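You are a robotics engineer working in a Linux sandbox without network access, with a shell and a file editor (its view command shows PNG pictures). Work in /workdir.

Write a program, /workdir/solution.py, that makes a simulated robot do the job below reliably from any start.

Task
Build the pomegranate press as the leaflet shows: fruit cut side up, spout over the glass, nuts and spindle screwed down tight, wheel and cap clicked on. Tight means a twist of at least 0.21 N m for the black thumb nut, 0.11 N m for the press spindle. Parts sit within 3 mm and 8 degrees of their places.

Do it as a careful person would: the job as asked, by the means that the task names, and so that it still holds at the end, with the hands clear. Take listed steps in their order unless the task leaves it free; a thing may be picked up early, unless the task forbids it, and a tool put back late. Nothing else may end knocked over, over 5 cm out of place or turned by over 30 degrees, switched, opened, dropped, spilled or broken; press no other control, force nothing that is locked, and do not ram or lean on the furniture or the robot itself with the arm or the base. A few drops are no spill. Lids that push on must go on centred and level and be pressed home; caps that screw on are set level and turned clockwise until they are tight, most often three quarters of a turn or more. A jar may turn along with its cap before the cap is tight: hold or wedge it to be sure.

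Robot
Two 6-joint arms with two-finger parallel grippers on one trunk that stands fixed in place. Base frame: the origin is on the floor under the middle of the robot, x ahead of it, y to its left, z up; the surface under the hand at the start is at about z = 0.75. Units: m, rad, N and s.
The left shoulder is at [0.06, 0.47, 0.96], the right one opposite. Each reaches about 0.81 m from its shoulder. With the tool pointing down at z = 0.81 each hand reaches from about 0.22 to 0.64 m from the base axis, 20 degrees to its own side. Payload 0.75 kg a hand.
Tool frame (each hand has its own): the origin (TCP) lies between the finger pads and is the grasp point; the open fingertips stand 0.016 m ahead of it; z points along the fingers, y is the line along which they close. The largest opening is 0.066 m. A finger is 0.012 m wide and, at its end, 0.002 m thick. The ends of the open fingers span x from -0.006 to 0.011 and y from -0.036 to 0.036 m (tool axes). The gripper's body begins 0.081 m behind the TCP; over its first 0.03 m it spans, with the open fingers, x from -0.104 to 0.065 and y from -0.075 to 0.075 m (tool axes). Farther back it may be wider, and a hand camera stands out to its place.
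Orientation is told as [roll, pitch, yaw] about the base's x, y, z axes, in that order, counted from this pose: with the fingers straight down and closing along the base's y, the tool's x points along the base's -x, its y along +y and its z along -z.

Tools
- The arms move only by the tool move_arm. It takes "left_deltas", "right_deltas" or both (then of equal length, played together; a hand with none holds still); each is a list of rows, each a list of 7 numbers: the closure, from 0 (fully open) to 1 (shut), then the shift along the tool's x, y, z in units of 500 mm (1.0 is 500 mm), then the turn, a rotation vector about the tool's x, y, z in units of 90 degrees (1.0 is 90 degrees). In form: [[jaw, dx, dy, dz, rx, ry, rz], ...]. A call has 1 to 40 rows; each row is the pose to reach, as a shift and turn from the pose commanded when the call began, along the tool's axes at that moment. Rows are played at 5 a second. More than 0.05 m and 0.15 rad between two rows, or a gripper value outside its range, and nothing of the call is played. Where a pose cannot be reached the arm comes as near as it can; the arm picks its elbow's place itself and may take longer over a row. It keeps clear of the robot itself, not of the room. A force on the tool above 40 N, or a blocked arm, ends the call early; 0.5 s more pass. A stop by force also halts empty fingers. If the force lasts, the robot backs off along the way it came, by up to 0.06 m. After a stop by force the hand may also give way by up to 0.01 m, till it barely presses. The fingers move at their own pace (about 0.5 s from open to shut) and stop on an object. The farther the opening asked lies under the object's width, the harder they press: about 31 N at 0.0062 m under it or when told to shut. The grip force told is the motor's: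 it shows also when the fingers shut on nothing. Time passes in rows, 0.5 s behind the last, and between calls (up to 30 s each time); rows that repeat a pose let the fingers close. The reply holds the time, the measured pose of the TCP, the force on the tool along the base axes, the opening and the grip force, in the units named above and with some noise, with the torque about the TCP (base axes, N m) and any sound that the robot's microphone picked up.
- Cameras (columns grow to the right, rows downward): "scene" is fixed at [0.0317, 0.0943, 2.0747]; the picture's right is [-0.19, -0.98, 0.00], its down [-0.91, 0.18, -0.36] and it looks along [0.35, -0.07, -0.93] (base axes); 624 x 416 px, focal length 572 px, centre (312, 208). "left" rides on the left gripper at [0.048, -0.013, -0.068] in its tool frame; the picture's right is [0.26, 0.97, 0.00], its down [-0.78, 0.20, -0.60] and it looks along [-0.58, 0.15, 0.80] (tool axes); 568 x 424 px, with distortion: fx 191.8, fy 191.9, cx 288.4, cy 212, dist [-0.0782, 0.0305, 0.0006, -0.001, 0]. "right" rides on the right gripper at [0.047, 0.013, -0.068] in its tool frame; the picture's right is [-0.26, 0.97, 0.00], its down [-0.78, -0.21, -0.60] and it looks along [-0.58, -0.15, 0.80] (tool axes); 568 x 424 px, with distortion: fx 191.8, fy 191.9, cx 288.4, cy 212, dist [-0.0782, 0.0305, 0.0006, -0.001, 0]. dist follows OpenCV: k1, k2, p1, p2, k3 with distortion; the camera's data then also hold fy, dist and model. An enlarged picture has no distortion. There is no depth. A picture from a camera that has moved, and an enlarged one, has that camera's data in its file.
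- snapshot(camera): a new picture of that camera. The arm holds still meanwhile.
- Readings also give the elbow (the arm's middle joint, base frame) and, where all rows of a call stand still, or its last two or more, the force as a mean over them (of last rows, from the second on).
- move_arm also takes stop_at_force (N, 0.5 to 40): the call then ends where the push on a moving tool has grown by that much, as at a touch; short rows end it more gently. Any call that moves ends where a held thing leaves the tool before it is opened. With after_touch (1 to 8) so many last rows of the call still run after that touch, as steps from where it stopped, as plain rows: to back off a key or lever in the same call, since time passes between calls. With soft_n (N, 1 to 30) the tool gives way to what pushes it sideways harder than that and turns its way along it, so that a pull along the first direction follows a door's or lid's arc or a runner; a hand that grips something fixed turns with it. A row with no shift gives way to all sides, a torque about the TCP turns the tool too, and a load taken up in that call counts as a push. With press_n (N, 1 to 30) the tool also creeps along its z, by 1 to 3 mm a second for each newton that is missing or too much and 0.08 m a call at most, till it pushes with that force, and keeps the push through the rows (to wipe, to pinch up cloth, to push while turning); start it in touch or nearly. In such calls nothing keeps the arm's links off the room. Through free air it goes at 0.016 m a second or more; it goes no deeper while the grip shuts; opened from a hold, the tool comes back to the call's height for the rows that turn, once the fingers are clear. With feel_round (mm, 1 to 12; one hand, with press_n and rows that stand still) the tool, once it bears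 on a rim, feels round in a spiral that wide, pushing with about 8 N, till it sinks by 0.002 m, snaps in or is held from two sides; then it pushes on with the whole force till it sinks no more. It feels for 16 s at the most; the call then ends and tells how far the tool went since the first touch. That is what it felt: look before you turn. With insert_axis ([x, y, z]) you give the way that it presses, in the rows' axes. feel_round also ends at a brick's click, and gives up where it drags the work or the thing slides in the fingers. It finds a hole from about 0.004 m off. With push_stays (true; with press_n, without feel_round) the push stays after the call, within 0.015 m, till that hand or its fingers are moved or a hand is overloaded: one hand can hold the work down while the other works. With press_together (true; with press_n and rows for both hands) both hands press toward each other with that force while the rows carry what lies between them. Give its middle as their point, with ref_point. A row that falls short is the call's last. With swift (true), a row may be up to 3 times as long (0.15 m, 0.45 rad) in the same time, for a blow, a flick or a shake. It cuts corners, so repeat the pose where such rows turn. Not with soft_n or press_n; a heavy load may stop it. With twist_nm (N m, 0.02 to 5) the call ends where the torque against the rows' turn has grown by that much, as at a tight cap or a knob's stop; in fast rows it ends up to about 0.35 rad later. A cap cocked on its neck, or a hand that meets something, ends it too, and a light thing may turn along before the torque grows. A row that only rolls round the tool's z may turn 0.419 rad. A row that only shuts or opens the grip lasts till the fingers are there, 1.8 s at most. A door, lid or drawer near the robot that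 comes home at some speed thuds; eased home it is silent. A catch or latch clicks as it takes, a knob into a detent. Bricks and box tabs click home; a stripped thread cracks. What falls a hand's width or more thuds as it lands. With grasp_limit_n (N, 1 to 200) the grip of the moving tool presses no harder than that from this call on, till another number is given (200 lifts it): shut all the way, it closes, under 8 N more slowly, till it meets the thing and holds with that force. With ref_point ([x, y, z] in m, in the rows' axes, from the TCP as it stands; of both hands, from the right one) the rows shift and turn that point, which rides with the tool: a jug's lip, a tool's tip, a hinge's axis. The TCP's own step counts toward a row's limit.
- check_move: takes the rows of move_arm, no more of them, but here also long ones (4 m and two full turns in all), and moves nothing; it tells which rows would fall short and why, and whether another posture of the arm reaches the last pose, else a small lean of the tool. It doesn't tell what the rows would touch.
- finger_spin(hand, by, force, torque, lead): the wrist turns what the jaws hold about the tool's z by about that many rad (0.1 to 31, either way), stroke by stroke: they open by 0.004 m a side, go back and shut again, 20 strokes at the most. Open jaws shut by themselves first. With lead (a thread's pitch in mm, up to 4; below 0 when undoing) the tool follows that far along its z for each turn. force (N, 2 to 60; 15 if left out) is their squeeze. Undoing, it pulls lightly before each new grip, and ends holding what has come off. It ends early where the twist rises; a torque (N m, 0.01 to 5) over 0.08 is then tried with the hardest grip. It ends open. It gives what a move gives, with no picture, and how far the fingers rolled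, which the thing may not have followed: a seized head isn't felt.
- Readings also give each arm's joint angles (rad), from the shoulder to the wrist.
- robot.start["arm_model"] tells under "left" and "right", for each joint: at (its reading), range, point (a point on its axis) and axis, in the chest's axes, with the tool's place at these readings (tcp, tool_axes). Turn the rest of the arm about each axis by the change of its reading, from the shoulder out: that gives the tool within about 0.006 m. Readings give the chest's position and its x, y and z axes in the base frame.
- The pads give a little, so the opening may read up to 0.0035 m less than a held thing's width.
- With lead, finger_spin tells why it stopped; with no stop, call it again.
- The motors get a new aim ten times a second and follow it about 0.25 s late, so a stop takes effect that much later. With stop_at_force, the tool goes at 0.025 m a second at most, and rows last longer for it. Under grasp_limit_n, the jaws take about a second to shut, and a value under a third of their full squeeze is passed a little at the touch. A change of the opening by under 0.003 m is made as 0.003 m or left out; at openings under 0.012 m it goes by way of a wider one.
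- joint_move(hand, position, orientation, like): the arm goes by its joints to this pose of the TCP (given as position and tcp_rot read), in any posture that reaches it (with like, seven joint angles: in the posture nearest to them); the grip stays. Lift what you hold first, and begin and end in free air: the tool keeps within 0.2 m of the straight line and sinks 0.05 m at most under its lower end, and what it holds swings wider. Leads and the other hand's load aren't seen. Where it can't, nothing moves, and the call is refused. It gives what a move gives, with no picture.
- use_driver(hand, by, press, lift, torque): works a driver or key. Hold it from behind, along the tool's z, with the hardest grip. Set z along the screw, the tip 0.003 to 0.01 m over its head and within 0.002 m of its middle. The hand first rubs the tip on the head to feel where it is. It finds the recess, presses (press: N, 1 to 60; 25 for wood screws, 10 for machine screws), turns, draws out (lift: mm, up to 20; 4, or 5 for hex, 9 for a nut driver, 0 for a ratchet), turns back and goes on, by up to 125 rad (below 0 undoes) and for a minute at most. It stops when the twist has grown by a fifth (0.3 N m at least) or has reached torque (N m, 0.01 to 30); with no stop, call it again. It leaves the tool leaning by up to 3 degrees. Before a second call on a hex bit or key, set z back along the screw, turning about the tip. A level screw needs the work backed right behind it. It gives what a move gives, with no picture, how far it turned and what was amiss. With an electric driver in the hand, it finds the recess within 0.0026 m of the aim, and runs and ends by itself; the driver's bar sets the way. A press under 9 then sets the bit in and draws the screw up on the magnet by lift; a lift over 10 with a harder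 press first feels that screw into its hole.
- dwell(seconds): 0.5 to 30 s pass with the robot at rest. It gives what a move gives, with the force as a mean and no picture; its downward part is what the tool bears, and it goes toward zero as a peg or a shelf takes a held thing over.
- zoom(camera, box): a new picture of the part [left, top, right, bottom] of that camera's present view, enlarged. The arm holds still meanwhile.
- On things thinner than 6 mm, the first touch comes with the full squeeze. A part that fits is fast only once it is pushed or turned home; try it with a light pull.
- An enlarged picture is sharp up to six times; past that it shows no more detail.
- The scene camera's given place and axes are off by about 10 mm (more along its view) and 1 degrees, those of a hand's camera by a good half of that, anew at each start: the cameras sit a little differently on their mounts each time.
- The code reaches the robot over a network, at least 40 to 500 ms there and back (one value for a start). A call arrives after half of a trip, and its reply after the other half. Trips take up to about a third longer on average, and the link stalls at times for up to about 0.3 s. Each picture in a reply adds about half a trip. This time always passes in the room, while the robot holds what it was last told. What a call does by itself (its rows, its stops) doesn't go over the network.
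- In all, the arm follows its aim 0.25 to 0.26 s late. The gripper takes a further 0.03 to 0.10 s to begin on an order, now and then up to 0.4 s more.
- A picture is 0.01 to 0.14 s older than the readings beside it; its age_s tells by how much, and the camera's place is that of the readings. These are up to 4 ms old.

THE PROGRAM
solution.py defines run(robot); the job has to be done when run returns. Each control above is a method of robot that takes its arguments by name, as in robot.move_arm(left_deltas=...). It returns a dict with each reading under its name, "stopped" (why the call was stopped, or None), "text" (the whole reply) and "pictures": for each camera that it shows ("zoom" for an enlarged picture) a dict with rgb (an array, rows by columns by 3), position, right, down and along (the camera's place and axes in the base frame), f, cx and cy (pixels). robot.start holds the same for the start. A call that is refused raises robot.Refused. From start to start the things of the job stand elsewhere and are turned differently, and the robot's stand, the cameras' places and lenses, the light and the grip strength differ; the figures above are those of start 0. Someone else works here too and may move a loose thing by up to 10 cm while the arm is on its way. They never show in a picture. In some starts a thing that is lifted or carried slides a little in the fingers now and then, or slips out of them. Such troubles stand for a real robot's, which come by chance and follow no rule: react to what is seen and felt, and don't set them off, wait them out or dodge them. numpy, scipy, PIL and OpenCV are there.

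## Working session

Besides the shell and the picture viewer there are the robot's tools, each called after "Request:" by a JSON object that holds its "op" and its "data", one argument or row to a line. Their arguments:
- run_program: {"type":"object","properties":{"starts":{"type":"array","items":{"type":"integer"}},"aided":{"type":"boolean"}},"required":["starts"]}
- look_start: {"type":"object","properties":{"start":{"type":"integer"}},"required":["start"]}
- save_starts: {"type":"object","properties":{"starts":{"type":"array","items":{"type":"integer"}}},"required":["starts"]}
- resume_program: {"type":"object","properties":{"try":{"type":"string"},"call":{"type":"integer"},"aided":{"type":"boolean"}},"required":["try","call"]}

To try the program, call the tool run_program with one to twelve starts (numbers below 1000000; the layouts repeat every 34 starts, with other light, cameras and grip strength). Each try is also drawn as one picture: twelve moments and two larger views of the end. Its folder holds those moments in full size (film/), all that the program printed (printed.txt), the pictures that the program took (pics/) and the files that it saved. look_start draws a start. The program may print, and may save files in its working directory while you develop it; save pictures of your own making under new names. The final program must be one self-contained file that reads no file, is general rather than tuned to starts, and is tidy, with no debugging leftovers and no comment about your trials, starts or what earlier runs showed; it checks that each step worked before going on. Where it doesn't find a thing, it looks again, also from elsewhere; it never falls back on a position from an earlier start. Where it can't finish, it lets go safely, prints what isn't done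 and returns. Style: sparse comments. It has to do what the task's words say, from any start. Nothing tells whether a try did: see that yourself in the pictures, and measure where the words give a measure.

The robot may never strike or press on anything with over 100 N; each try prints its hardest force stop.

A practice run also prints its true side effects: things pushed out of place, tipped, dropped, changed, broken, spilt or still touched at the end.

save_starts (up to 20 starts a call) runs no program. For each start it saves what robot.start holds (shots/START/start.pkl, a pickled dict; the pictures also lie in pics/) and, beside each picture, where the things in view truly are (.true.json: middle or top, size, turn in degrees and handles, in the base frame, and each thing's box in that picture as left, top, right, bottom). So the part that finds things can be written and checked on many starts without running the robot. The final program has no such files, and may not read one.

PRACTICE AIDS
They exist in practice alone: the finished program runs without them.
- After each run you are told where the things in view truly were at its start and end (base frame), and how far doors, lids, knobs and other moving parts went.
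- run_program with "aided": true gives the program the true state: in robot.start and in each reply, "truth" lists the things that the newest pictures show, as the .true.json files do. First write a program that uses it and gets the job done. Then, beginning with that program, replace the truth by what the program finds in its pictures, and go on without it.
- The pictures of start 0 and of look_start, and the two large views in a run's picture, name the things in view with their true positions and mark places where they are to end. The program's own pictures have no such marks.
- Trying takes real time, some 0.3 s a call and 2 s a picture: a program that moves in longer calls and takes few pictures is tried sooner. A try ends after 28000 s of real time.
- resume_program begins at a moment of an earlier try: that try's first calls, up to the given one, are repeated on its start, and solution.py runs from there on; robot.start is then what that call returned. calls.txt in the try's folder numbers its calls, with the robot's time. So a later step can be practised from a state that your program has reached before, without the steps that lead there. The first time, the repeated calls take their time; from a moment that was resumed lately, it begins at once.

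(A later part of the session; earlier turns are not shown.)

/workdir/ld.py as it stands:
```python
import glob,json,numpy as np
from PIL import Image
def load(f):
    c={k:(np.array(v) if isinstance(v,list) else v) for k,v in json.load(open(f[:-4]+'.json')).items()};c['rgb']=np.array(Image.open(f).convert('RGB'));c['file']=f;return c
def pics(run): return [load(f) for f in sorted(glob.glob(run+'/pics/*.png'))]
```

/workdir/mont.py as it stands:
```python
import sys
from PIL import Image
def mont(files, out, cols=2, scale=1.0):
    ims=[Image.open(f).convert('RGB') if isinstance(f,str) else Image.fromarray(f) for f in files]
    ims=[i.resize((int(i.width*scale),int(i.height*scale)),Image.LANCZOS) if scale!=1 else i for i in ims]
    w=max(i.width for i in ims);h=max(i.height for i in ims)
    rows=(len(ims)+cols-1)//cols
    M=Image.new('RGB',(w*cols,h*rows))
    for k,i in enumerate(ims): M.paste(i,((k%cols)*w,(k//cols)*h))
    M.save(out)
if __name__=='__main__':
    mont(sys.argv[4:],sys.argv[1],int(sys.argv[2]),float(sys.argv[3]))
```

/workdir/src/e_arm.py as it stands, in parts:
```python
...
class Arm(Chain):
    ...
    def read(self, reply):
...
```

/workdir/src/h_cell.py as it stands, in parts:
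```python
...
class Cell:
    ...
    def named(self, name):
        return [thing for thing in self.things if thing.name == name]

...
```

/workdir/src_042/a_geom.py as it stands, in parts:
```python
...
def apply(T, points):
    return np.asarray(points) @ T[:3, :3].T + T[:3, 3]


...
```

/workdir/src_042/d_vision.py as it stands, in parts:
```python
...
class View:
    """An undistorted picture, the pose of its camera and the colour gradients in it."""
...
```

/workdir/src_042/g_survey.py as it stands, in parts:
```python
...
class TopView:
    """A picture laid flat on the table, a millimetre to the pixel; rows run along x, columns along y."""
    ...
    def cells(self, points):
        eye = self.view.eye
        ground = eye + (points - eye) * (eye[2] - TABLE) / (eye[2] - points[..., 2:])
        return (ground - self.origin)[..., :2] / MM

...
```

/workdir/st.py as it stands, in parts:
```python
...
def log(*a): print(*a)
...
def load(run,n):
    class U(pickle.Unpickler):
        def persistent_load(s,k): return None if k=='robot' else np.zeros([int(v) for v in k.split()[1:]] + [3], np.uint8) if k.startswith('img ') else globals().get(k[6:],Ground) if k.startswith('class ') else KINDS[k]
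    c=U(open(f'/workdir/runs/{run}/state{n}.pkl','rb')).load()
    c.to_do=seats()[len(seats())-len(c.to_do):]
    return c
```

```bash
cd /workdir && cat src/j2_fit.py src/j3_screw.py src/k_job.py; cat debug.py m_run.py
```

```text
# ---------------------------------------------------------------- fitting parts into their seats

SEATED = 2.8 * MM


class Fitter(Mover):
    """Lowers parts into their seats on the press and checks how they sit."""

    def vantage(self, arm, T, near):
        """Joint readings over a pose of the tool that show the most of the press next to some obstacles; and those points."""
        shape, _ = self.assembly(self.base)
        eye = apply(inv(self.base.T), apply(T, arm.mount[:3, 3]) + 0.03 * UP)
        points = shape.edges(eye, 2 * MM)[0]
        gaps = np.maximum(distances(apply(self.base.T, points), near, False), 0)
        keep = np.flatnonzero(gaps < gaps.min() + 0.06)
        keep = keep[~shape.hides(points[keep], eye)]
        points, weights = apply(self.base.T, points[keep]), np.exp((gaps[keep].min() - gaps[keep]) / 0.018)
        over = self.lookout(arm, T, 0)
        obstacles, options, steps = self.obstacles(), [(-1, over)], np.linspace(-0.044, 0.044, 5)
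        for shift in itertools.product(steps, steps, (0.015, 0.04)):
            q = arm.readings(shifted(T, shift), over)
            if q is not None and all(clearance(arm, p, obstacles, arm.opening, arm.load()) > gap for p, gap in ((q, 0.01), ((q + over) / 2, 0.004))):
                local, lens = apply(inv(arm.tool(q)), points), arm.mount[:3, 3]
                hidden = fingers(arm.opening, 2).hides(local, lens) | Posed(arm.held.kind.shape, arm.held.pose).hides(local, lens)
                options.append((weights[arm.covers(local) & ~hidden].sum() / weights.sum() - 4 * norm(shift), q))
        worth, q = max(options, key=lambda option: option[0])
        log(f"  vantage {worth:.2f} {(arm.tool(q) - T)[:3, 3] * 1e3}")  #DBG
        return q, points[weights > 0.3]

    def fit_in(self, arm, seat, turn):
        """Lowers the held thing into its seat; where it stays on a rim, it measures anew and tries a little aside."""
        thing = arm.held

        def tool(height):
            return shifted(self.base.T @ seat.start() @ frame(R=rz(turn)), UP * height + aside) @ inv(thing.pose)

        for attempt, radius in enumerate((0, 0, 0, 0.9, 0.9, 0.9)):
            aside = radius * MM * heading(2.1 * attempt)
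            q, focus = self.vantage(arm, tool(seat.rise + HOVER), thing.obstacles(tool(seat.rise) @ thing.pose))
            self.travel(arm, q, gap=0.006 if attempt else 0.01)
            views = [self.sight_held(arm), arm.look(focus, 1.3)]
            self.sight_press(arm, views=views)
            for guide in seat.soft_guides() if attempt else ():
                self.watch(arm, guide, views[1])
            arm.line(arm.tool(self.lookout(arm, tool(seat.rise + HOVER), 0.011)), 0.012)
            arm.line(tool(seat.rise + HOVER), 0.012)
            arm.settle(tool(seat.rise + 1.5 * MM), thing.pose[:3, 3], rise=HOVER)
            probe(self, arm, "over")  #DBG
            if self.lower(arm, seat, tool):
                return
            probe(self, arm, "stuck")  #DBG
            self.lift(arm, tool(seat.rise + HOVER + 4 * MM))
        raise Trouble(f"the {thing.name} does not go into its place")

    def watch(self, arm, thing, view):
        """Notices when a thing that lies free on the press has been pushed aside."""
        fit = self.sight(arm, thing, [4, 4, 1], [2, 2, 0.01], view)
        if fit.score > 0.4:
            thing.T = fit.T
        if not thing.seat.is_filled():
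            raise Trouble(f"the {thing.name} has been pushed aside")

    def lower(self, arm, seat, tool):
        """Takes the held thing from just over its seat down into it; tells whether it has got there."""
        rim = min(seat.rise, 7 * MM)
        entry, least = seat.rise - rim, max(0.62 * rim, 2.3 * MM)
        if rim and self.sink(arm, tool(entry), 0 if entry else 2 * MM, 0.003) > least:
            if seat.soft_guides():
                self.sink(arm, tool(entry), 2 * MM, 0.003)
            else:
                self.press(arm, 3, feel_round=3)
            if arm.T[2, 3] - tool(entry)[2, 3] > least:
                return False
        if entry and not self.slide_down(arm, tool(0), np.clip(seat.rise / 3, 3 * MM, 7.5 * MM)):
            return False
        if seat.loose:
            arm.settle(tool(1.0 * MM), arm.held.pose[:3, 3], slack=1.2 * MM, tries=7)
        return True

    def slide_down(self, arm, goal, within):
        """Goes on down as long as it gets anywhere, since a stop by force may be only the joints' friction."""
        height, depth = arm.T[2, 3] - goal[2, 3], 1.5 * MM
        while height > 2 * MM:
            before, height = height, self.sink(arm, goal, depth, 0.006, stop_at_force=22)
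            if height < within or before - height < 2 * MM or depth > 4 * MM:
                return height < within
            depth += 0 if arm.reply["stopped"] else 4 * MM
        return True

    def press(self, arm, force, **options):
        rows, down = [[arm.jaw, 0, 0, 0, 0, 0, 0]] * 12, [float(v) for v in -UP @ arm.T[:3, :3]]
        arm.took(self.robot.move_arm(**{arm.side + "_deltas": rows}, press_n=force, insert_axis=down, **options))
        log(f"  press {force} at {(inv(self.base.T) @ arm.T)[:3, 3] * 1e3} {arm.force} {said(arm.reply)[:170]}")  #DBG

    def push_home(self, thing):
        """Presses on a thing's top with the shut fingertips, harder each time, till it snaps in."""
        stances, options = self.stances(thing, thing.T, 0.012, True), []
        for arm, tilt, azimuth in itertools.product(self.arms, TILTS[:7], azimuths(thing, 1)):
            tip = np.array([3.4 + 5 * np.sign(tilt), 0, 15.5]) * MM
            pose = hand_pose((0, 0, thing.kind.top), azimuth, tilt, tip)
            options.append((stances.price(arm, pose) + 2 * abs(tilt), arm, pose, tip))
        price, arm, pose, tip = min(options, key=lambda option: option[0])
        if price == math.inf:
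            raise Trouble(f"no hand can press on the {thing.name}")
        self.travel(arm, self.lookout(arm, thing.T @ pose, 0.03, thing))
        self.find_close(arm, thing)
        arm.set_jaw(0, 200)
        goal, arm.clicked = level(thing.T, thing.T[2, 3]) @ pose, False
        arm.line(arm.tool(self.lookout(arm, goal, 0.014)), 0.012)
        arm.line(raised(goal, HOVER), 0.012)
        arm.settle(raised(goal, 1.0 * MM), tip, rise=HOVER)
        for force in (10, 16, 22, 28):
            if not arm.clicked and norm(arm.stray(goal, tip)[:2]) < 3.5 * MM:
                self.press(arm, force)
        self.lift(arm, raised(goal, 0.012))
        arm.set_jaw(FULL_OPENING)
        return arm

    def inspect(self, arm, thing, wanted):
        """Measures a thing that has been let go on the press; tells how much higher than wanted it sits."""
        arm.line(arm.tool(self.lookout(arm, arm.T, 0.025, thing)))
        thing.pose = level(frame(wanted[:3, 3], thing.pose[:3, :3]), wanted[2, 3])
        view, turn = self.aim(arm, thing, 8 * MM), 3 if thing.kind.symmetry else 0.01
        self.sight_press(arm, views=[view], skip=thing)
        fit = self.sight(arm, thing, [2, 2, 2], [1.5, 1.5, turn], view)
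        if fit.score < 0.2:
            thing.lose("has not stayed in its place")
        thing.T = fit.T
        excess = thing.pose[2, 3] - wanted[2, 3] if tilt_of(thing.pose) < 5 * DEG else math.inf
        log(f"seen {thing.name} {mmdeg(offset(wanted, thing.pose))[:3]} tilt {tilt_of(thing.pose) / DEG:.1f}")  #DBG
        if abs(excess) < SEATED:
            thing.pose = level(thing.pose, wanted[2, 3])
            thing.T = self.sight(arm, thing, [1.5, 1.5, 0.3], [0.2, 0.2, turn], view).T
            thing.pose = level(thing.pose, wanted[2, 3])
        log(f"seated {thing.name} {excess * 1e3:.1f} yaw {thing.askew() / DEG:.1f} at {thing.pose[:3, 3] * 1e3} {truly(self, thing)}")  #DBG
        return excess

    def centre(self, arm, thing, grip):
        """Shifts and turns a thing that has play in its seat till it is in the middle; tells whether it sits well."""
        seat = thing.seat
        for _ in range(3):
            gap = seat.pose()[:2, 3] - thing.pose[:2, 3]
            if (norm(gap) < 1.3 * MM or not seat.loose) and abs(thing.askew()) < 3 * DEG:
                break
            goal = self.base.T @ nudged(thing.pose, np.r_[gap, 1.5 * MM, 0, 0, -thing.askew()])
            self.reach_round(arm, thing, grip)
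            self.close_on(arm, thing, grip)
            arm.settle(goal @ inv(thing.pose), thing.pose[:3, 3], slack=1.2 * MM, tries=7)
            self.put(arm, self.base)
            if abs(self.inspect(arm, thing, seat.start())) > SEATED:
                return False
        return norm(thing.pose[:2, 3] - seat.at[:2]) < (2.6 if seat.loose else 3.5) * MM and abs(thing.askew()) < 6 * DEG


# ---------------------------------------------------------------- screwing

WRIST_TRAVEL = 2.7
UPRIGHT = (0.0, 1, 0.0)


class Thread:
    """How far a screwed part goes down its thread and how far in one turn (mm), and the twist that it gets."""

    def __init__(self, travel, lead, twist):
        self.travel, self.lead, self.twist = travel * MM, lead * MM, twist


class Fastener(Fitter):
    """Screws things down."""

    def take_upright(self, thing):
        """Brings an upright hand round a thing that sits on the press, and tells which arm that is."""
        source = self.stances(thing, thing.T, 0.015, True)
        options = [(price, a, arm) for arm in self.arms for price, a in source.options(arm, UPRIGHT)]
        if not options:
            raise Trouble(f"no hand can stand upright over the {thing.name}")
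        _, azimuth, arm = min(options, key=lambda option: option[0])
        self.grasp(arm, thing, (azimuth, *UPRIGHT))
        return arm

    def wind_back(self, arm, thing, start):
        """Turns the open hand back to a reading of the wrist, and centres it on the thing again."""
        arm.set_jaw(thing.kind.width + 0.012)
        arm.roll(-start - arm.sign * arm.q[5], 0.4)
        goal = thing.T @ grip_pose(thing.kind, 0, *UPRIGHT)
        gap = arm.stray(goal, (0, 0, 0))
        if norm(gap[:2]) > 1.5 * MM or abs(gap[2]) > 2.5 * MM:
            arm.settle(goal @ frame(R=rz(yaw_of(inv(goal) @ arm.T))), within=0.8 * MM, slack=1.5 * MM, tries=3)

    def twist(self, arm, thing, angle, step, lead, force, torque):
        """Grips the thing and turns it clockwise; tells whether the torque was reached, and how far it went."""
        arm.set_jaw(0, force)
        if abs(arm.opening - thing.kind.width) > 5 * MM:
            raise Trouble(f"the fingers did not close on the {thing.name}")
        turn = arm.roll(angle, step, lead, twist_nm=torque)
        log(f"  twist {torque} turned {turn:.2f} z {(arm.T[2, 3] - TABLE) * 1e3:.1f} {arm.reply[arm.side + '_torque'][2]} {said(arm.reply)[:70]}")  #DBG
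        return "torque" in str(arm.reply["stopped"]), turn

    def screw_down(self, thing, seat):
        """Turns a thing down its thread stroke by stroke, and then tight."""
        thread, bottom = seat.thread, seat.at[2]
        arm, firm = self.take_upright(thing), 0
        for _ in range(int(2 * thread.travel / thread.lead) + 8):
            self.wind_back(arm, thing, 1.0 if firm else WRIST_TRAVEL)
            if firm:
                stopped, turn = self.twist(arm, thing, 0.6, 0.025, 0, 200, thread.twist)
            else:
                stopped, turn = self.twist(arm, thing, 2 * WRIST_TRAVEL, 0.3, thread.lead, 15, 0.1)
            thing.pose[2, 3] = max(bottom, thing.pose[2, 3] - turn / math.tau * thread.lead)
            firm = firm + 1 if stopped else 0
            if firm == 3:
                break
        self.release(arm, thing)
        excess = self.inspect(arm, thing, raised(seat.pose(), thing.pose[2, 3] - bottom if firm < 3 else 0))
        if abs(excess) > SEATED or firm < 3:
            raise Trouble(f"the {thing.name} is not screwed down tight")
        return True


# ---------------------------------------------------------------- the job

class Seat:
    """A part's place on the base, and how far above where it is let go it begins to engage (mm).

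    `over` names the parts on which it is centred, wherever they have come to sit; a `loose` seat does not centre it.
    A part that clicks on rests `click` too high till it is pressed home.
    """

    def __init__(self, name, at, rise, over=(), loose=False, thread=None, click=0):
        self.name, self.at, self.rise = name, np.array(at) * MM, rise * MM
        self.over, self.loose, self.thread, self.click = over, loose, thread, click * MM
        self.guides, self.part = [], None
        self.steps = self.setbacks = 0

    def pose(self):
        centres = [thing.pose[:2, 3] for thing in self.guides] + [self.at[:2]]
        return frame((*np.mean(centres, 0), self.at[2]))

    def start(self):
        """Where the part is let go: in its place, at the start of its thread or on its catch."""
        return raised(self.pose(), self.thread.travel if self.thread else self.click)

    def soft_guides(self):
        """Those of the guides that no rim holds in their place, and that must not be pressed on."""
        return [thing for thing in self.guides if thing.seat.rise == 0]

    def is_filled(self):
        return self.part.parent is not None and norm(self.part.pose[:2, 3] - self.at[:2]) < 3.5 * MM


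def seats():
    return [Seat("glass", (0, RING_Y, 15.8), 4.2, loose=True),
            Seat("strainer", (0, RING_Y, 45.8), 12, ["glass"], loose=True),
            Seat("pan", (0, 0, 72), 7),
            Seat("disc", (0, 0, 76), 7, ["pan"]),
            Seat("fruit", (0, 0, 85), 0, ["disc"], loose=True),
            Seat("basket", (0, 0, 76), 35, ["disc", "fruit"], loose=True),
            Seat("plate", (0, 0, 111.2), 15, ["basket"], loose=True),
            *[Seat("column", (x, 0, 15.8), 176.4) for x in (-ROD_X, ROD_X)],
            Seat("crossbar", (0, 0, 155.8), 36.4),
            *[Seat("washer", (x, 0, 169.8), 22.4) for x in (-ROD_X, ROD_X)],
            *[Seat("nut", (x, 0, 173.8), 10.9, thread=Thread(7.5, 1.25, 0.3)) for x in (-ROD_X, ROD_X)],
            Seat("spindle", (0, 0, 144), 28, ["crossbar"], thread=Thread(10.2, 1.7, 0.18)),
            Seat("wheel", (0, 0, 198), 9, ["crossbar"], click=2),
            Seat("cap", (0, 0, 212.4), 4.8, ["wheel"], click=1.4)]


class Builder(Fastener):
    """Works through the leaflet's steps."""

    def __init__(self, robot):
        super().__init__(robot)
        self.to_do, self.done, self.sited = seats(), [], False

    def candidates(self, seat):
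        """The thing that sits badly in a seat, or else the loose ones that fit it."""
        things = [t for t in self.named(seat.name) if t.parent is not self.base or t.seat is seat]
        if all(t.T is None for t in things):
            self.search(things[0])
        return [t for t in things if t.parent is self.base] or [t for t in things if t.T is not None]

    def plan(self, seat):
        """The thing for a seat, the way to take it, and the spot where it changes hands or grip, if it has to."""
        random = np.random.default_rng(seat.steps)

        def best(source, target):
            ways = carries(self.arms, source, target)
            return sorted(ways, key=lambda way: way.price + 0.3 * seat.setbacks * random.normal())[:1]

        goal, options = self.base.T @ seat.start(), []
        ends = {t: (self.source(t), self.stances(t, goal, seat.rise + HOVER + 2 * MM, True)) for t in self.candidates(seat)}
        for thing, (source, target) in ends.items():
            options += [(way.price, thing, way, None) for way in best(source, target)]
        if min([9] + [option[0] for option in options]) > 5:
            for thing, (source, target) in ends.items():
                for spot in self.spots(thing, goal[:3, 3]):
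                    stop = self.stances(thing, spot, 0.02)
                    onward = best(stop, target)
                    for first, second in itertools.product(onward and best(source, stop), onward):
                        options.append((2 + max(first.price, second.price) + 0.3 * min(first.price, second.price), thing, first, spot))
        if not options:
            raise Trouble(f"no way is found to bring the {seat.name} to its place")
        log(f"plan {seat.name} {sorted((round(float(o[0]), 1), o[3] is None) for o in options)[:4]}")  #DBG
        return min(options, key=lambda option: option[0])[1:]

    def install(self, seat):
        """Does the next piece of work on a seat; tells whether its part is in place for good."""
        seat.guides = [self.named(name)[0] for name in seat.over]
        if seat.part is not None and seat.part.parent is self.base:
            return self.screw_down(seat.part, seat) if seat.thread else self.click_on(seat.part, seat)
        thing, way, spot = self.plan(seat)
        if spot is not None:
            self.move_over(way, thing, spot)
            return False
        self.pick(way.arm, thing, way.grip)
        thing.seat, seat.part, way.arm.clicked = seat, None, False
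        self.fit_in(way.arm, seat, way.turn)
        self.put(way.arm, self.base)
        clicked = bool(seat.click) and way.arm.clicked
        excess = self.inspect(way.arm, thing, seat.pose() if clicked else seat.start())
        if not clicked and (abs(excess) > SEATED or not self.centre(way.arm, thing, way.grip)):
            raise Trouble(f"the {thing.name} does not sit right")
        seat.part = thing
        return clicked or not (seat.click or seat.thread)

    def click_on(self, thing, seat):
        arm = self.push_home(thing)
        excess = self.inspect(arm, thing, seat.pose())
        if not arm.clicked and excess > seat.click / 2:
            seat.part = thing if excess < seat.click + SEATED else None
            raise Trouble(f"the {thing.name} has not clicked on")
        return True

    def step(self):
        self.let_go()
        if self.rack is None:
            return self.get_bearings()
        if self.done and not self.done[-1].is_filled():
            self.done[-1].part = None
            self.to_do.insert(0, self.done.pop())
        self.take_stock()
        too_far = self.headroom(self.base.T) < 0 and all(t.parent is not self.base for t in self.named("column"))
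        self.sited = not too_far and (self.sited or not self.shut_in(self.base.T))
        if not self.sited:
            self.sited = self.bring_base_nearer()
        elif self.install(self.to_do[0]):
            self.done.append(self.to_do.pop(0))

    def build(self):
        while self.to_do and self.to_do[0].setbacks < 7 and self.to_do[0].steps < 20:
            seat = self.to_do[0]
            seat.steps += 1
            try:
                self.step()
            except (Trouble, self.robot.Refused) as trouble:
                print(f"Setback with the {seat.name}: {trouble}")
                log("TROUBLE", trouble)  #DBG
                seat.setbacks += 1
            checkpoint(self)  #DBG

    def unload(self):
        """Lowers whatever is still held till it bears on something, and opens the hand."""
        for arm in self.arms:
            if arm.held is not None:
                self.sink(arm, raised(arm.T, TABLE - apply(arm.T, arm.load())[:, 2].min()), 0, 0.006, stop_at_force=18)
                self.put(arm, None)

    def stand_back(self):
        for action in (self.let_go, self.unload, self.make_room):
            try:
                action()
            except (Trouble, self.robot.Refused) as trouble:
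                print(f"While standing back: {trouble}")


def run(robot):
    builder = Builder(robot)
    try:
        builder.build()
    finally:
        builder.stand_back()
    if builder.to_do:
        print("Not done:", ", ".join(seat.name for seat in builder.to_do))
    else:
        print("The press is built.")
import pickle, time, os, sys, traceback
np.set_printoptions(precision=1, suppress=True, linewidth=200)
_LOG = []
def log(*a):
    with open('log.txt', 'a') as f: print(*a, file=f)
def mmdeg(d): return np.round(np.array(d) / np.repeat([MM, DEG], 3)[:len(d)], 1)
_N = [0]
def keep(view, items, tag):
    img = view.rgb.copy()
    for (shape, T), col in zip(items, itertools.cycle([(0, 255, 0), (0, 255, 255), (255, 0, 255), (255, 255, 0)])):
        p, _ = outline(view, shape, T, (), 5)
        for u in np.round(view.pixels(apply(T, p))).astype(int): img[u[1], u[0]] = col
    os.makedirs('k', exist_ok=True); _N[0] += 1
    cv2.imwrite(f'k/{_N[0]:03d}_{tag}.jpg', img[::-1, ::-1, ::-1], [cv2.IMWRITE_JPEG_QUALITY, 88])
    pickle.dump(dict(jpg=cv2.imencode('.jpg', view.rgb, [cv2.IMWRITE_JPEG_QUALITY, 93, cv2.IMWRITE_JPEG_SAMPLING_FACTOR, cv2.IMWRITE_JPEG_SAMPLING_FACTOR_444])[1], f=view.f, cx=view.centre[0] + .5, cy=view.centre[1] + .5, T=view.T, poses=[T for _, T in items]), open(f'k/{_N[0]:03d}_{tag}.pkl', 'wb'))
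    log(f'  [k {_N[0]}]')
def said(reply):
    return ' | '.join(l for l in reply['text'].split('\n') if 'out of reach' in l or l and not l.startswith(('left', 'right', 'chest', 'time', 'truth', 'The picture')))[:300]
class Counted:
    def __init__(s, robot, n=0): s.r, s.n, s.start, s.Refused, s.truth = robot, n, robot.start, robot.Refused, None
    def __getattr__(s, k):
        f = getattr(s.r, k)
        def call(**a):
            s.n += 1
            r = f(**a); s.truth = r.get('truth') or s.truth
            return r
        return call
class _P(pickle.Pickler):
    def persistent_id(s, o):
        if isinstance(o, Counted): return 'robot'
        if isinstance(o, np.ndarray) and o.dtype == np.uint8 and o.ndim == 3: return 'img %d %d' % o.shape[:2]
        if isinstance(o, Kind): return [k for k in KINDS if KINDS[k] is o][0]
        if isinstance(o, type) and o.__name__ in globals() and globals()[o.__name__] is o and o.__module__ == Thing.__module__: return 'class ' + o.__name__
def checkpoint(cell):
    log(f'=== checkpoint {cell.robot.n} cpu {time.process_time():.0f} next {cell.to_do[0].name if cell.to_do else None}')
    g = cell.ground and cell.ground.maps
    if cell.ground: cell.ground.maps = g.astype(np.float16)
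    with open(f'state{cell.robot.n}.pkl', 'wb') as f: _P(f).dump(cell)
    if cell.ground: cell.ground.maps = g
def restore(path, robot):
    class U(pickle.Unpickler):
        def persistent_load(s, k): return robot if k == 'robot' else np.zeros([int(v) for v in k.split()[1:]] + [3], np.uint8) if k.startswith('img ') else None if k == 'none' else globals().get(k[6:], Ground) if k.startswith('class ') else KINDS[k]
    return U(open(path, 'rb')).load()
def begin(robot):
    if robot.start['time_s'] > 1:
        def when(run_, n): return float(open(f'/workdir/runs/{run_}/calls.txt').read().split('\n' + n + ' ')[1].split()[0])
        run_, n = min((l.split() for l in open('/workdir/resume.txt') if l.strip()), key=lambda l: abs(when(*l) - robot.start['time_s']))
        c = restore(f'/workdir/runs/{run_}/state{n}.pkl', Counted(robot, int(n)))
        old, all_ = c.to_do, seats()
        c.done, c.to_do = all_[:len(all_) - len(old)], all_[len(all_) - len(old):]
        for t in c.things:
            if t.seat is not None:
                was, t.seat = t.seat, [x for x in all_ if x.name == t.seat.name and norm(x.at - t.seat.at) < 0.01][0]
                if getattr(was, 'part', getattr(was, 'started', None)) is t: t.seat.part = t
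        for a in c.arms: a.__dict__.setdefault('clicked', False)
        if c.to_do[0].name == 'cap': c.named('wheel')[0].pose[2, 3] = 0.198
        return c
    return Builder(Counted(robot))
def show(c, tag, *watch):
    T = c.robot.truth or []
    T = T['things'] if isinstance(T, dict) else T
    log(tag, [(x['name'][-8:], x['centre'], x.get('yaw'), x.get('tilt')) for x in T if any(k in x['name'] for k in watch)])
def truly(c, thing):
    try: return _truly(c, thing)
    except Exception as e: return 'TRUE? ' + repr(e)
def _truly(c, thing):
    T = c.robot.truth or []
    T = T['things'] if isinstance(T, dict) else T
    key = {'plate': 'press plate', 'pan': 'juice pan', 'fruit': 'pomegranate half'}.get(thing.name, thing.name)
    b = [x for x in T if 'press base' in x['name']]; m = [x for x in T if key in x['name']]
    if not b or not m: return ''
    x = min(m, key=lambda x: norm(np.array(x['centre']) - thing.T[:3, 3]))
    B = frame(b[0]['centre'], rz(b[0]['yaw'] * DEG)) @ frame((0, 0.0285, -0.096))
    p = apply(inv(B), np.array(x['centre']) + (rz(x['yaw'] * DEG) @ (0, 0.017, 0) if thing.name == 'pan' else 0)) * 1e3
    return f"TRUE {p[:2]} foot {x['foot_top_z'][0] * 1e3 - 750:.0f} tilt {x['tilt']} yaw {(x['yaw'] - b[0]['yaw'] + 180) % 360 - 180}"
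def probe(c, arm, tag):
    if not c.robot.truth: return
    c.robot.zoom(camera=arm.side, box=[70, 50, 498, 374])
    t = arm.held; P = inv(c.base.T) @ t.T
    log(f"  probe {tag} {t.name} thought {apply(P, (0, 0, t.kind.top / 2))[:2] * 1e3} foot {P[2, 3] * 1e3:.1f} {truly(c, t)} F {arm.force}")
def run(robot):
    c = begin(robot)
    stop = open('/workdir/stop.txt').read().strip()
    old = Builder.step
    def step(s):
        if s.to_do[0].name == stop: raise SystemError('stop')
        return old(s)
    Builder.step = step
    try:
        c.build()
        c.stand_back()
        log('FINISHED', [s.name for s in c.to_do])
    except Exception as e:
        log('ENDED', [f.name for f in traceback.extract_tb(e.__traceback__)][2:], repr(e), traceback.extract_tb(e.__traceback__)[-1].lineno)
```

```bash
cd /workdir && cat L S && grep -n "crossbar\|stand" runs/043_start1/log.txt | cut -c1-160 | head -30; ls runs/043_start1/k | grep -v pkl | tail -22 | tr '\n' ' '
```

```text
#!/bin/bash
# L run [n]: short log
grep -v '\[k' /workdir/runs/$1/log.txt | grep -v '^    [lr]' | tail -${2:-60} | cut -c1-200
#!/bin/bash
# S prefix: one summary per start
for d in $(ls -d /workdir/runs/$1_start* | sort -V); do
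echo "== $(basename $d) $(grep -E 'FINISHED|ENDED' $d/log.txt | cut -c1-230) $(grep '=== check' $d/log.txt | tail -1 | cut -c15-) felt $(grep -c 'press 3 ' $d/log.txt) tries $(grep -c 'vantage' $d/log.txt)"
awk '/=== checkpoint/{n=$3; nx=$7} /^TROUBLE/{print "   after " n " (" nx "): " substr($0,9,110)}' $d/log.txt | head -${2:-9}
done
80:found crossbar 0.48 [ 401.2 -201. ]
84:stand [378. -40.] way ['glass', 'strainer', 'crossbar', 'nut'] shut []
116:stand [378. -40.] way ['strainer', 'crossbar', 'nut'] shut []
147:stand [378. -40.] way ['crossbar', 'nut'] shut ['strainer']
148:pick crossbar right az 90 tilt -12 1
152:  sight crossbar score 0.64 n 296 surprise 0.5 [-1.2  0.4  0.7 -0.1  0.  -0.2]
167:  sight crossbar score 0.62 n 284 surprise 0.2 [ 0.6  0.   0.3 -0.1 -0.7 -0.1]
180:not found crossbar False
181:stand [378. -40.] way ['nut'] shut ['strainer']
211:not found crossbar False
212:stand [378. -40.] way [] shut ['strainer']
240:not found crossbar False
241:stand [378. -40.] way [] shut []
282:not found crossbar False
283:stand [378. -40.] way [] shut []
326:not found crossbar False
388:not found crossbar False
444:not found crossbar False
499:not found crossbar False
551:not found crossbar False
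623:not found crossbar False
679:not found crossbar False
741:not found crossbar False
820:not found crossbar False
870:=== checkpoint 703 cpu 145 next crossbar
876:not found crossbar False
897:TROUBLE the crossbar is not to be seen
898:=== checkpoint 734 cpu 155 next crossbar
904:not found crossbar False
925:TROUBLE the crossbar is not to be seen
141_search.jpg 142_search.jpg 143_search.jpg 144_search.jpg 145_over.jpg 146_search.jpg 147_search.jpg 148_search.jpg 149_search.jpg 150_search.jpg 151_over.jpg 152_search.jpg 153_search.jpg 154_search.jpg 155_search.jpg 156_search.jpg 157_over.jpg 158_search.jpg 159_search.jpg 160_search.jpg 161_search.jpg 162_search.jpg 
```

```bash
cd /workdir && python mont.py v/a.png 1 0.7 runs/043_start1/k/157_over.jpg; cat st.py; cat dev.py | head -30
```

```text
"""Loads a checkpoint offline."""
import glob,os,sys
exec(''.join(open(f).read() for f in sorted(glob.glob('/workdir/src/*.py')))+'\n'+open('/workdir/debug.py').read())
def log(*a): print(*a)
def keep(*a): pass
def load(run,n):
    class U(pickle.Unpickler):
        def persistent_load(s,k): return None if k=='robot' else np.zeros([int(v) for v in k.split()[1:]] + [3], np.uint8) if k.startswith('img ') else globals().get(k[6:],Ground) if k.startswith('class ') else KINDS[k]
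    c=U(open(f'/workdir/runs/{run}/state{n}.pkl','rb')).load()
    c.to_do=seats()[len(seats())-len(c.to_do):]
    return c
import glob,os,sys,json,pickle
sys.path.insert(0,'/workdir')
for _f in sorted(glob.glob('/workdir/src/*.py')): exec(compile(open(_f).read(),_f,'exec'))
from PIL import Image
from mont import mont
from ld import load as loadpic
def truth(n): return json.load(open(f'/workdir/shots/{n}/pics/000_scene.true.json'))['things']
def campose(c):
    u,_,v=np.linalg.svd(np.stack([c['right'],c['down'],c['along']],1));return frame(c['position'],u@v)
def draw(view,items,blockers=(),img=None,spacing=5,flip=False):
    img=view.rgb.copy() if img is None else img
    for (shape,T),col in zip(items,itertools.cycle([(0,255,0),(0,255,255),(255,0,255),(255,255,0),(80,80,255)])):
        p,_=outline(view,shape,T,blockers,spacing)
        for u in np.round(view.pixels(apply(T,p))).astype(int): img[u[1],u[0]]=col
    return img[::-1,::-1].copy() if flip else img
def log(*a): pass
def keep(*a): pass
```

View /workdir/v/a.png

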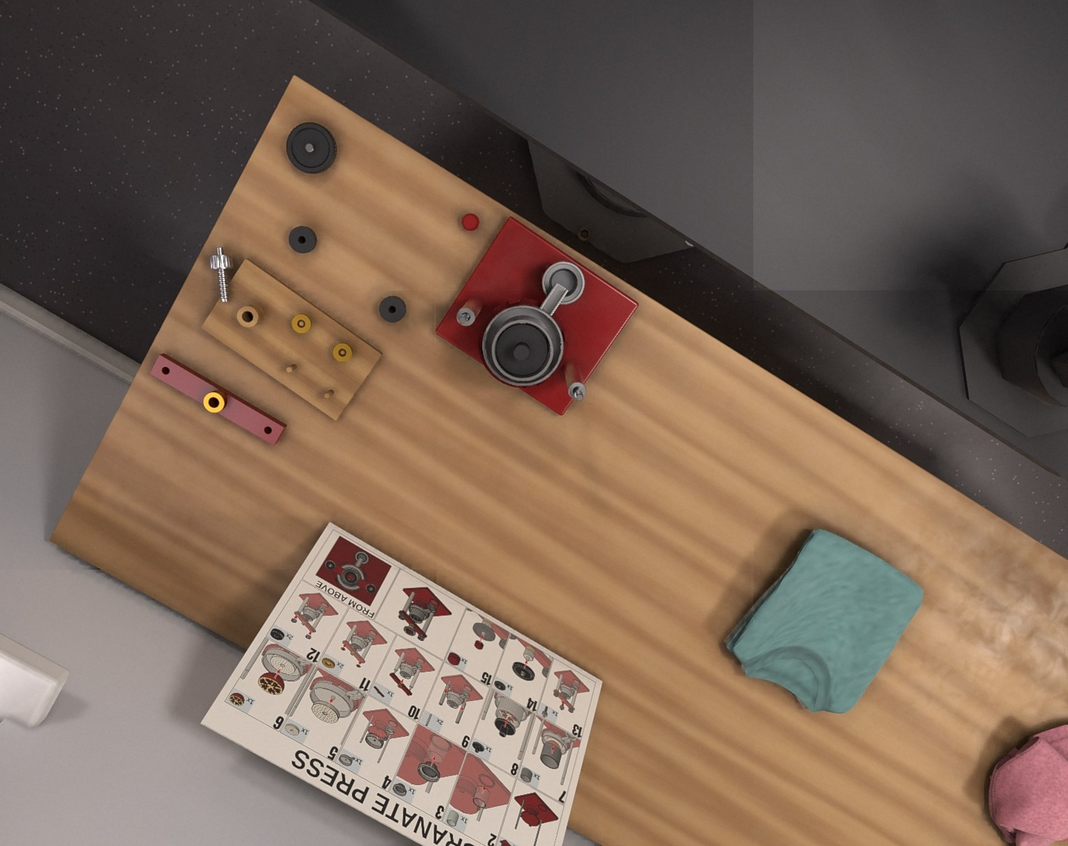

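```bash
cd /workdir && cat > vw.py <<'E'
exec(open('/workdir/st.py').read())
def view_of(path):
    d=pickle.load(open(path,'rb')); d['rgb']=cv2.imdecode(d['jpg'],1)
    v=View(d,d['T']); v.poses=d['poses']; return v
E
cat > t.py <<'E'
exec(open('/workdir/vw.py').read())
v=view_of('runs/043_start1/k/157_over.pkl'); top=TopView(v)
c=load('043_start1',703)
r,g,b=np.moveaxis(np.log(top.rgb+4),2,0)
w=top.colours['wood']
W,B=np.median((r-b)[w]),np.median((r-g)[w]); print(W,B)
for name,p in (('bar',(0.644,-0.29,0.764)),('bar',(0.644,-0.36,0.764)),('base',apply(c.base.T,(0.06,-0.08,0.016))),('base',apply(c.base.T,(-0.06,-0.08,0.016))),('cap',apply(c.named('cap')[0].T,(0,0,0.015)))):
    i=tuple(top.cells(np.array(p)).astype(int)); print(name,top.rgb[i],round((r-b)[i]-W,2),round((r-g)[i]-B,2), round((g-b)[i],2))
E
export OMP_NUM_THREADS=1 OPENBLAS_NUM_THREADS=1; python t.py
```

```text
0.60106134 0.27467346
bar [154.8  93.6  97.5] -0.15 0.21 -0.04
bar [153.3  94.4  98.4] -0.17 0.19 -0.04
base [120.3  42.1  40.5] 0.43 0.72 0.04
base [132.9  36.1  36.1] 0.63 0.95 -0.0
cap [137.9  35.   36. ] 0.66 1.02 -0.03
```

```bash
cd /workdir && awk '/checkpoint 1014/{p=1} p' runs/043_start2/log.txt | grep -v '^    [lr]' | head -50 | cut -c1-150
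```

```text
=== checkpoint 1014 cpu 157 next spindle
  [k 167]
  base 0.61 [-0.5  0.1  0.9  0.   0.1 -0.1]
  rack 0.73 [-0.1  1.3  0.3 -0.  -0.   0. ]
plan spindle [(3.6, True)]
pick spindle right az 180 tilt -41 1
  [k 168]
  lying spindle score 0.56 tilt 76 [ 9.5  0.1 -7.9  0.6  6.   1.3]
settle 0 [ 0.5 -0.7 -0.   0.3  0.2 -0.2]
settle 3 [-0.1  0.8  1.7  0.1  0.  -0. ]
settle 1 [ 0.6  0.6  1.9  0.2 -0.3 -0.1]
  vantage 0.77 [ 0. 44. 15.]
  wider 0.20 0.23 n 175 314 [ 6.1 -6.  12.  -9.4 -9.5  3.4]
  [k 169]
  sight spindle score 0.20 n 175 surprise 3.7 [-1.9  1.9  0.7  3.5  2.4 -0.6]
  [k 170]
  [k 171]
  sight press score 0.50 n 1856 surprise 0.4 [ 0.1 -0.7  0.5 -0.1 -0.2 -0.1]
settle 3 [ 0.4  0.1 -0.8 -0.2  0.3 -0.2]
  probe over spindle thought [ 0.  -0.4] foot 184.5 TRUE [0.5 0.5] foot 196 tilt 9 yaw 2.0 F [1.1 1.4 1.8]
  sink [-0.5 -0.2 -0.8 -0.2  0.1 -0.1]
  sink [-0.7  4.6 12.1  1.5 -0.  -0.2]
  sink [-1.5  5.7 11.6  2.1 -0.3 -0.1]
  probe stuck spindle thought [-6.3 -1.3] foot 165.8 TRUE [-4.5 -0.4] foot 178 tilt 15 yaw 1.0 F [ 0.5  1.3 10.9]
  vantage 0.77 [ 0. 44. 15.]
  wider 0.16 0.24 n 184 277 [-0.5  4.3 10.5  0.3 -2.4  1.4]
  [k 172]
  sight spindle score 0.16 n 184 surprise 1.0 [ 0.2 -2.2 -0.1 -2.7 -0.3 -0.3]
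TROUBLE the spindle does not sit in the fingers as it should
=== checkpoint 1057 cpu 164 next spindle
  sink [ 0.4  3.2 -0.3  0.3 -0.2  0.1]
  [k 173]
  base 0.61 [-0.6  0.8  0.9  0.   0.1  0. ]
  rack 0.72 [-0.   1.2  0.2 -0.  -0.   0. ]
found lying spindle 0.58 [477.7  67.1 759.7] tilt 84
plan spindle [(3.6, True)]
pick spindle right az 180 tilt -41 1
  [k 174]
  lying spindle score 0.50 tilt 78 [-2.9  4.1 -7.7 -2.8  0.2  3.1]
settle 1 [-0.2  0.6  1.1  0.1 -0.2  0.2]
settle 2 [ 0.1  0.5 -0.9 -0.1  0.1  0.1]
settle 1 [-0.5 -0.5  1.2  0.1 -0.1 -0.1]
  vantage 0.74 [ 0. 22. 15.]
  wider 0.18 0.24 n 250 285 [-2.9  6.3  6.7  5.2  1.4  0.3]
  [k 175]
  sight spindle score 0.18 n 250 surprise 17.1 [ 2.1 -5.6  4.1 -3.5 -2.2  0.4]
TROUBLE the spindle does not sit in the fingers as it should
=== checkpoint 1094 cpu 167 next spindle
TROUBLE there is no place to put the spindle down
=== checkpoint 1094 cpu 168 next spindle
```

```bash
cd /workdir && K=runs/043_start2/k; python mont.py v/a.png 3 0.75 $K/168*.jpg $K/169*.jpg $K/172*.jpg $K/174*.jpg $K/175*.jpg $K/171*.jpg
```

```text
(no output)
```

View /workdir/v/a.png

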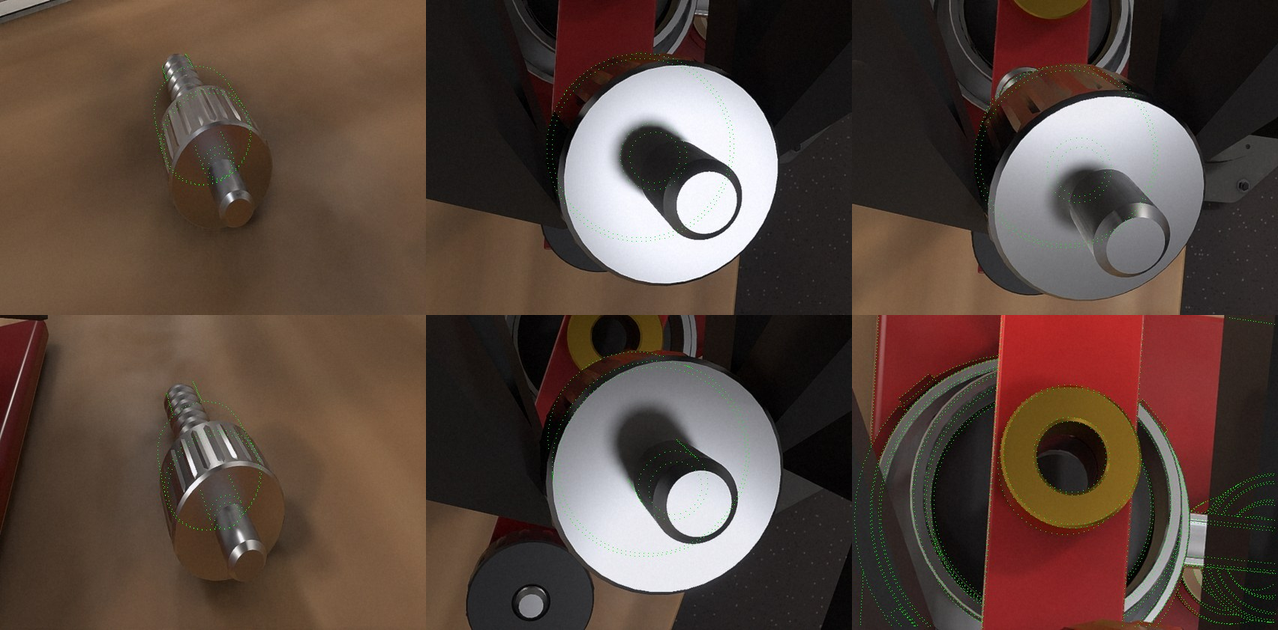

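```bash
cd /workdir && cat > sp.py <<'E'
import glob,re
def views(kind,pre='043'):
    out=[]
    for d in sorted(glob.glob(f'/workdir/runs/{pre}_start*')):
        L=open(d+'/log.txt').read().split('\n')
        for i,l in enumerate(L):
            if l.startswith(kind):
                n=int(re.findall(r'\[k (\d+)',L[i-1])[0]); out.append((glob.glob(f'{d}/k/{n:03d}_*.pkl')[0],l))
    return out
E
python - <<'E'
from sp import *
import os
V=views('  lying spindle')
for k,(p,l) in enumerate(V): print(k,p.split('/')[3][9:],p[-15:-12],l[16:])
os.system('python mont.py v/a.png 7 0.36 '+' '.join(p[:-3]+'jpg' for p,_ in V))
E
```

```text
0 10 158 score 0.64 tilt 95 [-4.4 15.   5.7 11.1 -2.8  6.1]
1 10 160 score 0.61 tilt 93 [-4.4 10.   8.7  7.5 -1.9  3.6]
2 14 160 score 0.65 tilt 80 [-1.7  2.6 -3.3  0.2  0.3 -1.2]
3 14 162 score 0.57 tilt 81 [-2.  -0.2 -5.8  0.5 -1.5 -2.2]
4 14 164 score 0.53 tilt 72 [ -1.2  -7.3 -13.3  10.3   0.8   6. ]
5 14 166 score 0.66 tilt 76 [-0.  -6.9 -2.6  4.2  0.4 -0.7]
6 14 168 score 0.66 tilt 75 [0.1 0.1 0.4 0.2 0.  0.2]
7 15 162 score 0.64 tilt 81 [ 5.1  1.8 -6.1 -5.2 -1.4 -6.9]
8 15 164 score 0.63 tilt 79 [ 2.7  3.1 -6.  -4.8 -2.6 -5.5]
9 15 166 score 0.61 tilt 79 [-0.5  0.3 -0.4 -0.1 -0.1 -0.1]
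10 15 168 score 0.58 tilt 86 [ 2.2 -1.5 -7.5  0.   0.2 -0.7]
11 15 170 score 0.58 tilt 78 [-6.2  1.1 -6.4  5.6 -3.7 -4.8]
12 16 165 score 0.65 tilt 90 [-8.1  9.7  0.5  2.7  2.9  3.4]
13 16 167 score 0.65 tilt 90 [-8.1  9.6  1.2  3.1  3.4  2.9]
14 16 169 score 0.65 tilt 90 [-7.6  9.3  0.9  2.7  2.9  2.5]
15 16 171 score 0.34 tilt 81 [-5.7 11.4 -1.3 -3.3 -3.5 -0.7]
16 16 172 score 0.66 tilt 90 [-2.9 -1.3  1.2  6.3  6.9  3.4]
17 17 157 score 0.65 tilt 81 [-0.6  2.6 -3.9 -0.  -0.  -1.5]
18 18 162 score 0.51 tilt 79 [-6.   7.7 -7.1 -5.  -4.8  0.9]
19 19 169 score 0.04 tilt 81 [ 1.1  0.5  0.7  0.5 -0.1 -0.5]
20 19 171 score 0.04 tilt 85 [ 3.4  2.8  2.4  1.6 -0.2 -0.6]
21 19 173 score 0.04 tilt 87 [ 6.6  3.7  4.5  3.5 -0.4 -2.9]
22 19 175 score 0.04 tilt 87 [ 6.2  3.6  4.3  3.4 -0.4 -2.7]
23 19 177 score 0.04 tilt 83 [ 3.7  2.7  2.4  1.5 -0.3 -0.3]
24 19 179 score 0.04 tilt 91 [13.9  3.4  8.2  7.1 -1.2 -9.1]
25 19 181 score 0.00 tilt 84 [-0.  0.  0. -0.  0.  0.]
26 2 168 score 0.56 tilt 76 [ 9.5  0.1 -7.9  0.6  6.   1.3]
27 2 174 score 0.50 tilt 78 [-2.9  4.1 -7.7 -2.8  0.2  3.1]
28 3 024 score 0.60 tilt 78 [-1.1 -3.6  0.8  0.4  0.8 -4.6]
29 3 155 score 0.53 tilt 79 [ 1.3  2.3 -1.2 -0.1 -0.5  6.2]
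30 5 181 score 0.64 tilt 86 [ 4.3 -0.5 -1.2  3.5 -0.5  4.8]
31 5 183 score 0.53 tilt 76 [-0.4  9.4 -8.5 -8.8  0.7 -0.2]
```

View /workdir/v/a.png

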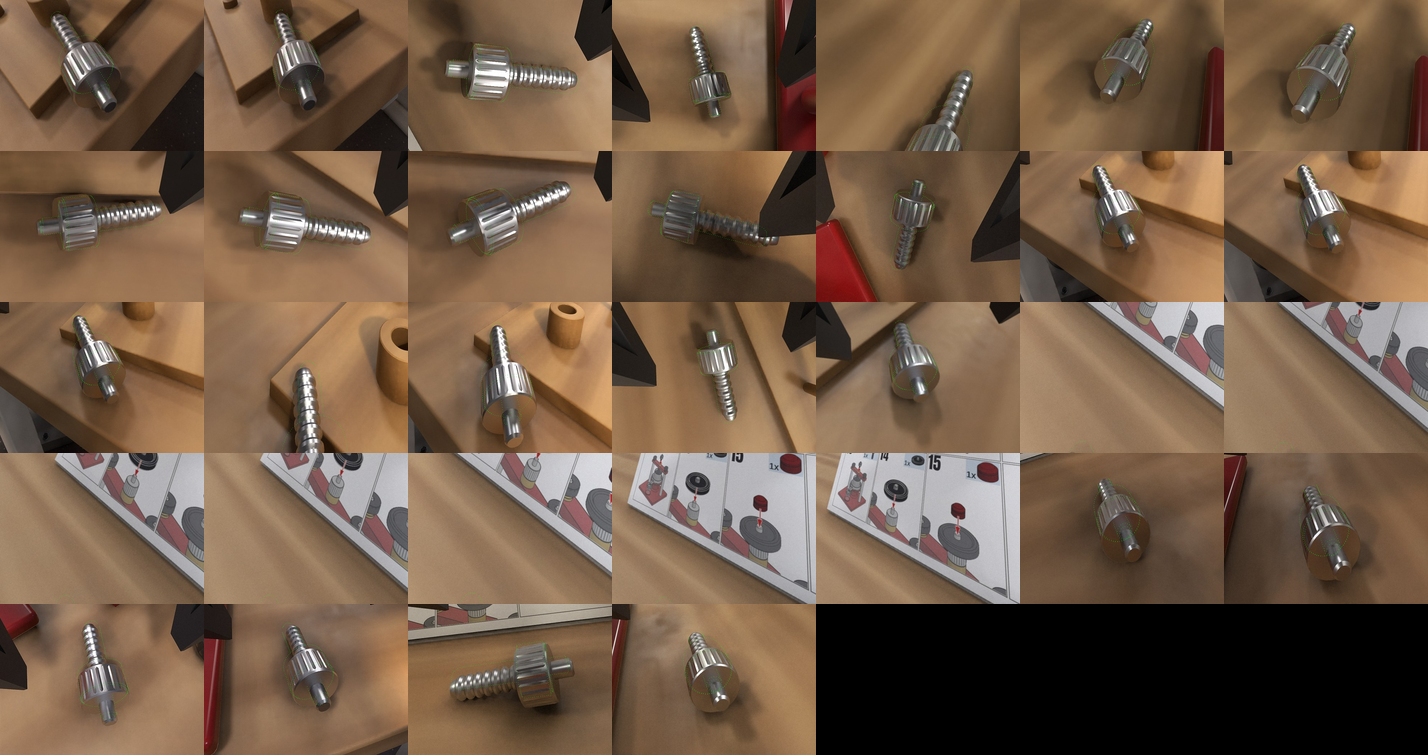

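```bash
cd /workdir && python - <<'E'
from sp import *
import os
V=views('  sight spindle')
print('; '.join(f"{k}: s{p.split('/')[3][9:]} {p[-15:-12]} {l.split()[3]}" for k,(p,l) in enumerate(V)))
os.system('python mont.py v/a.png 8 0.33 '+' '.join(p[:-3]+'jpg' for p,_ in V))
E
```

```text
0: s10 161 0.35; 1: s10 165 0.74; 2: s10 166 0.71; 3: s10 168 0.64; 4: s10 170 0.61; 5: s10 171 0.54; 6: s14 169 0.52; 7: s14 173 0.78; 8: s14 174 0.75; 9: s14 176 0.71; 10: s14 178 0.67; 11: s14 179 0.67; 12: s15 171 0.46; 13: s15 175 0.54; 14: s15 176 0.41; 15: s15 178 0.61; 16: s15 180 0.54; 17: s15 181 0.52; 18: s16 173 0.55; 19: s16 177 0.71; 20: s16 178 0.68; 21: s16 180 0.63; 22: s16 182 0.55; 23: s16 183 0.54; 24: s17 158 0.44; 25: s17 162 0.00; 26: s18 163 0.44; 27: s18 166 0.50; 28: s18 170 0.55; 29: s18 171 0.53; 30: s18 173 0.49; 31: s18 175 0.45; 32: s18 176 0.40; 33: s2 169 0.20; 34: s2 172 0.16; 35: s2 175 0.18; 36: s3 156 0.59; 37: s3 160 0.71; 38: s3 161 0.71; 39: s3 163 0.61; 40: s3 165 0.67; 41: s3 166 0.64; 42: s5 184 0.41; 43: s5 188 0.65; 44: s5 189 0.63; 45: s5 191 0.59; 46: s5 193 0.59; 47: s5 194 0.52
```

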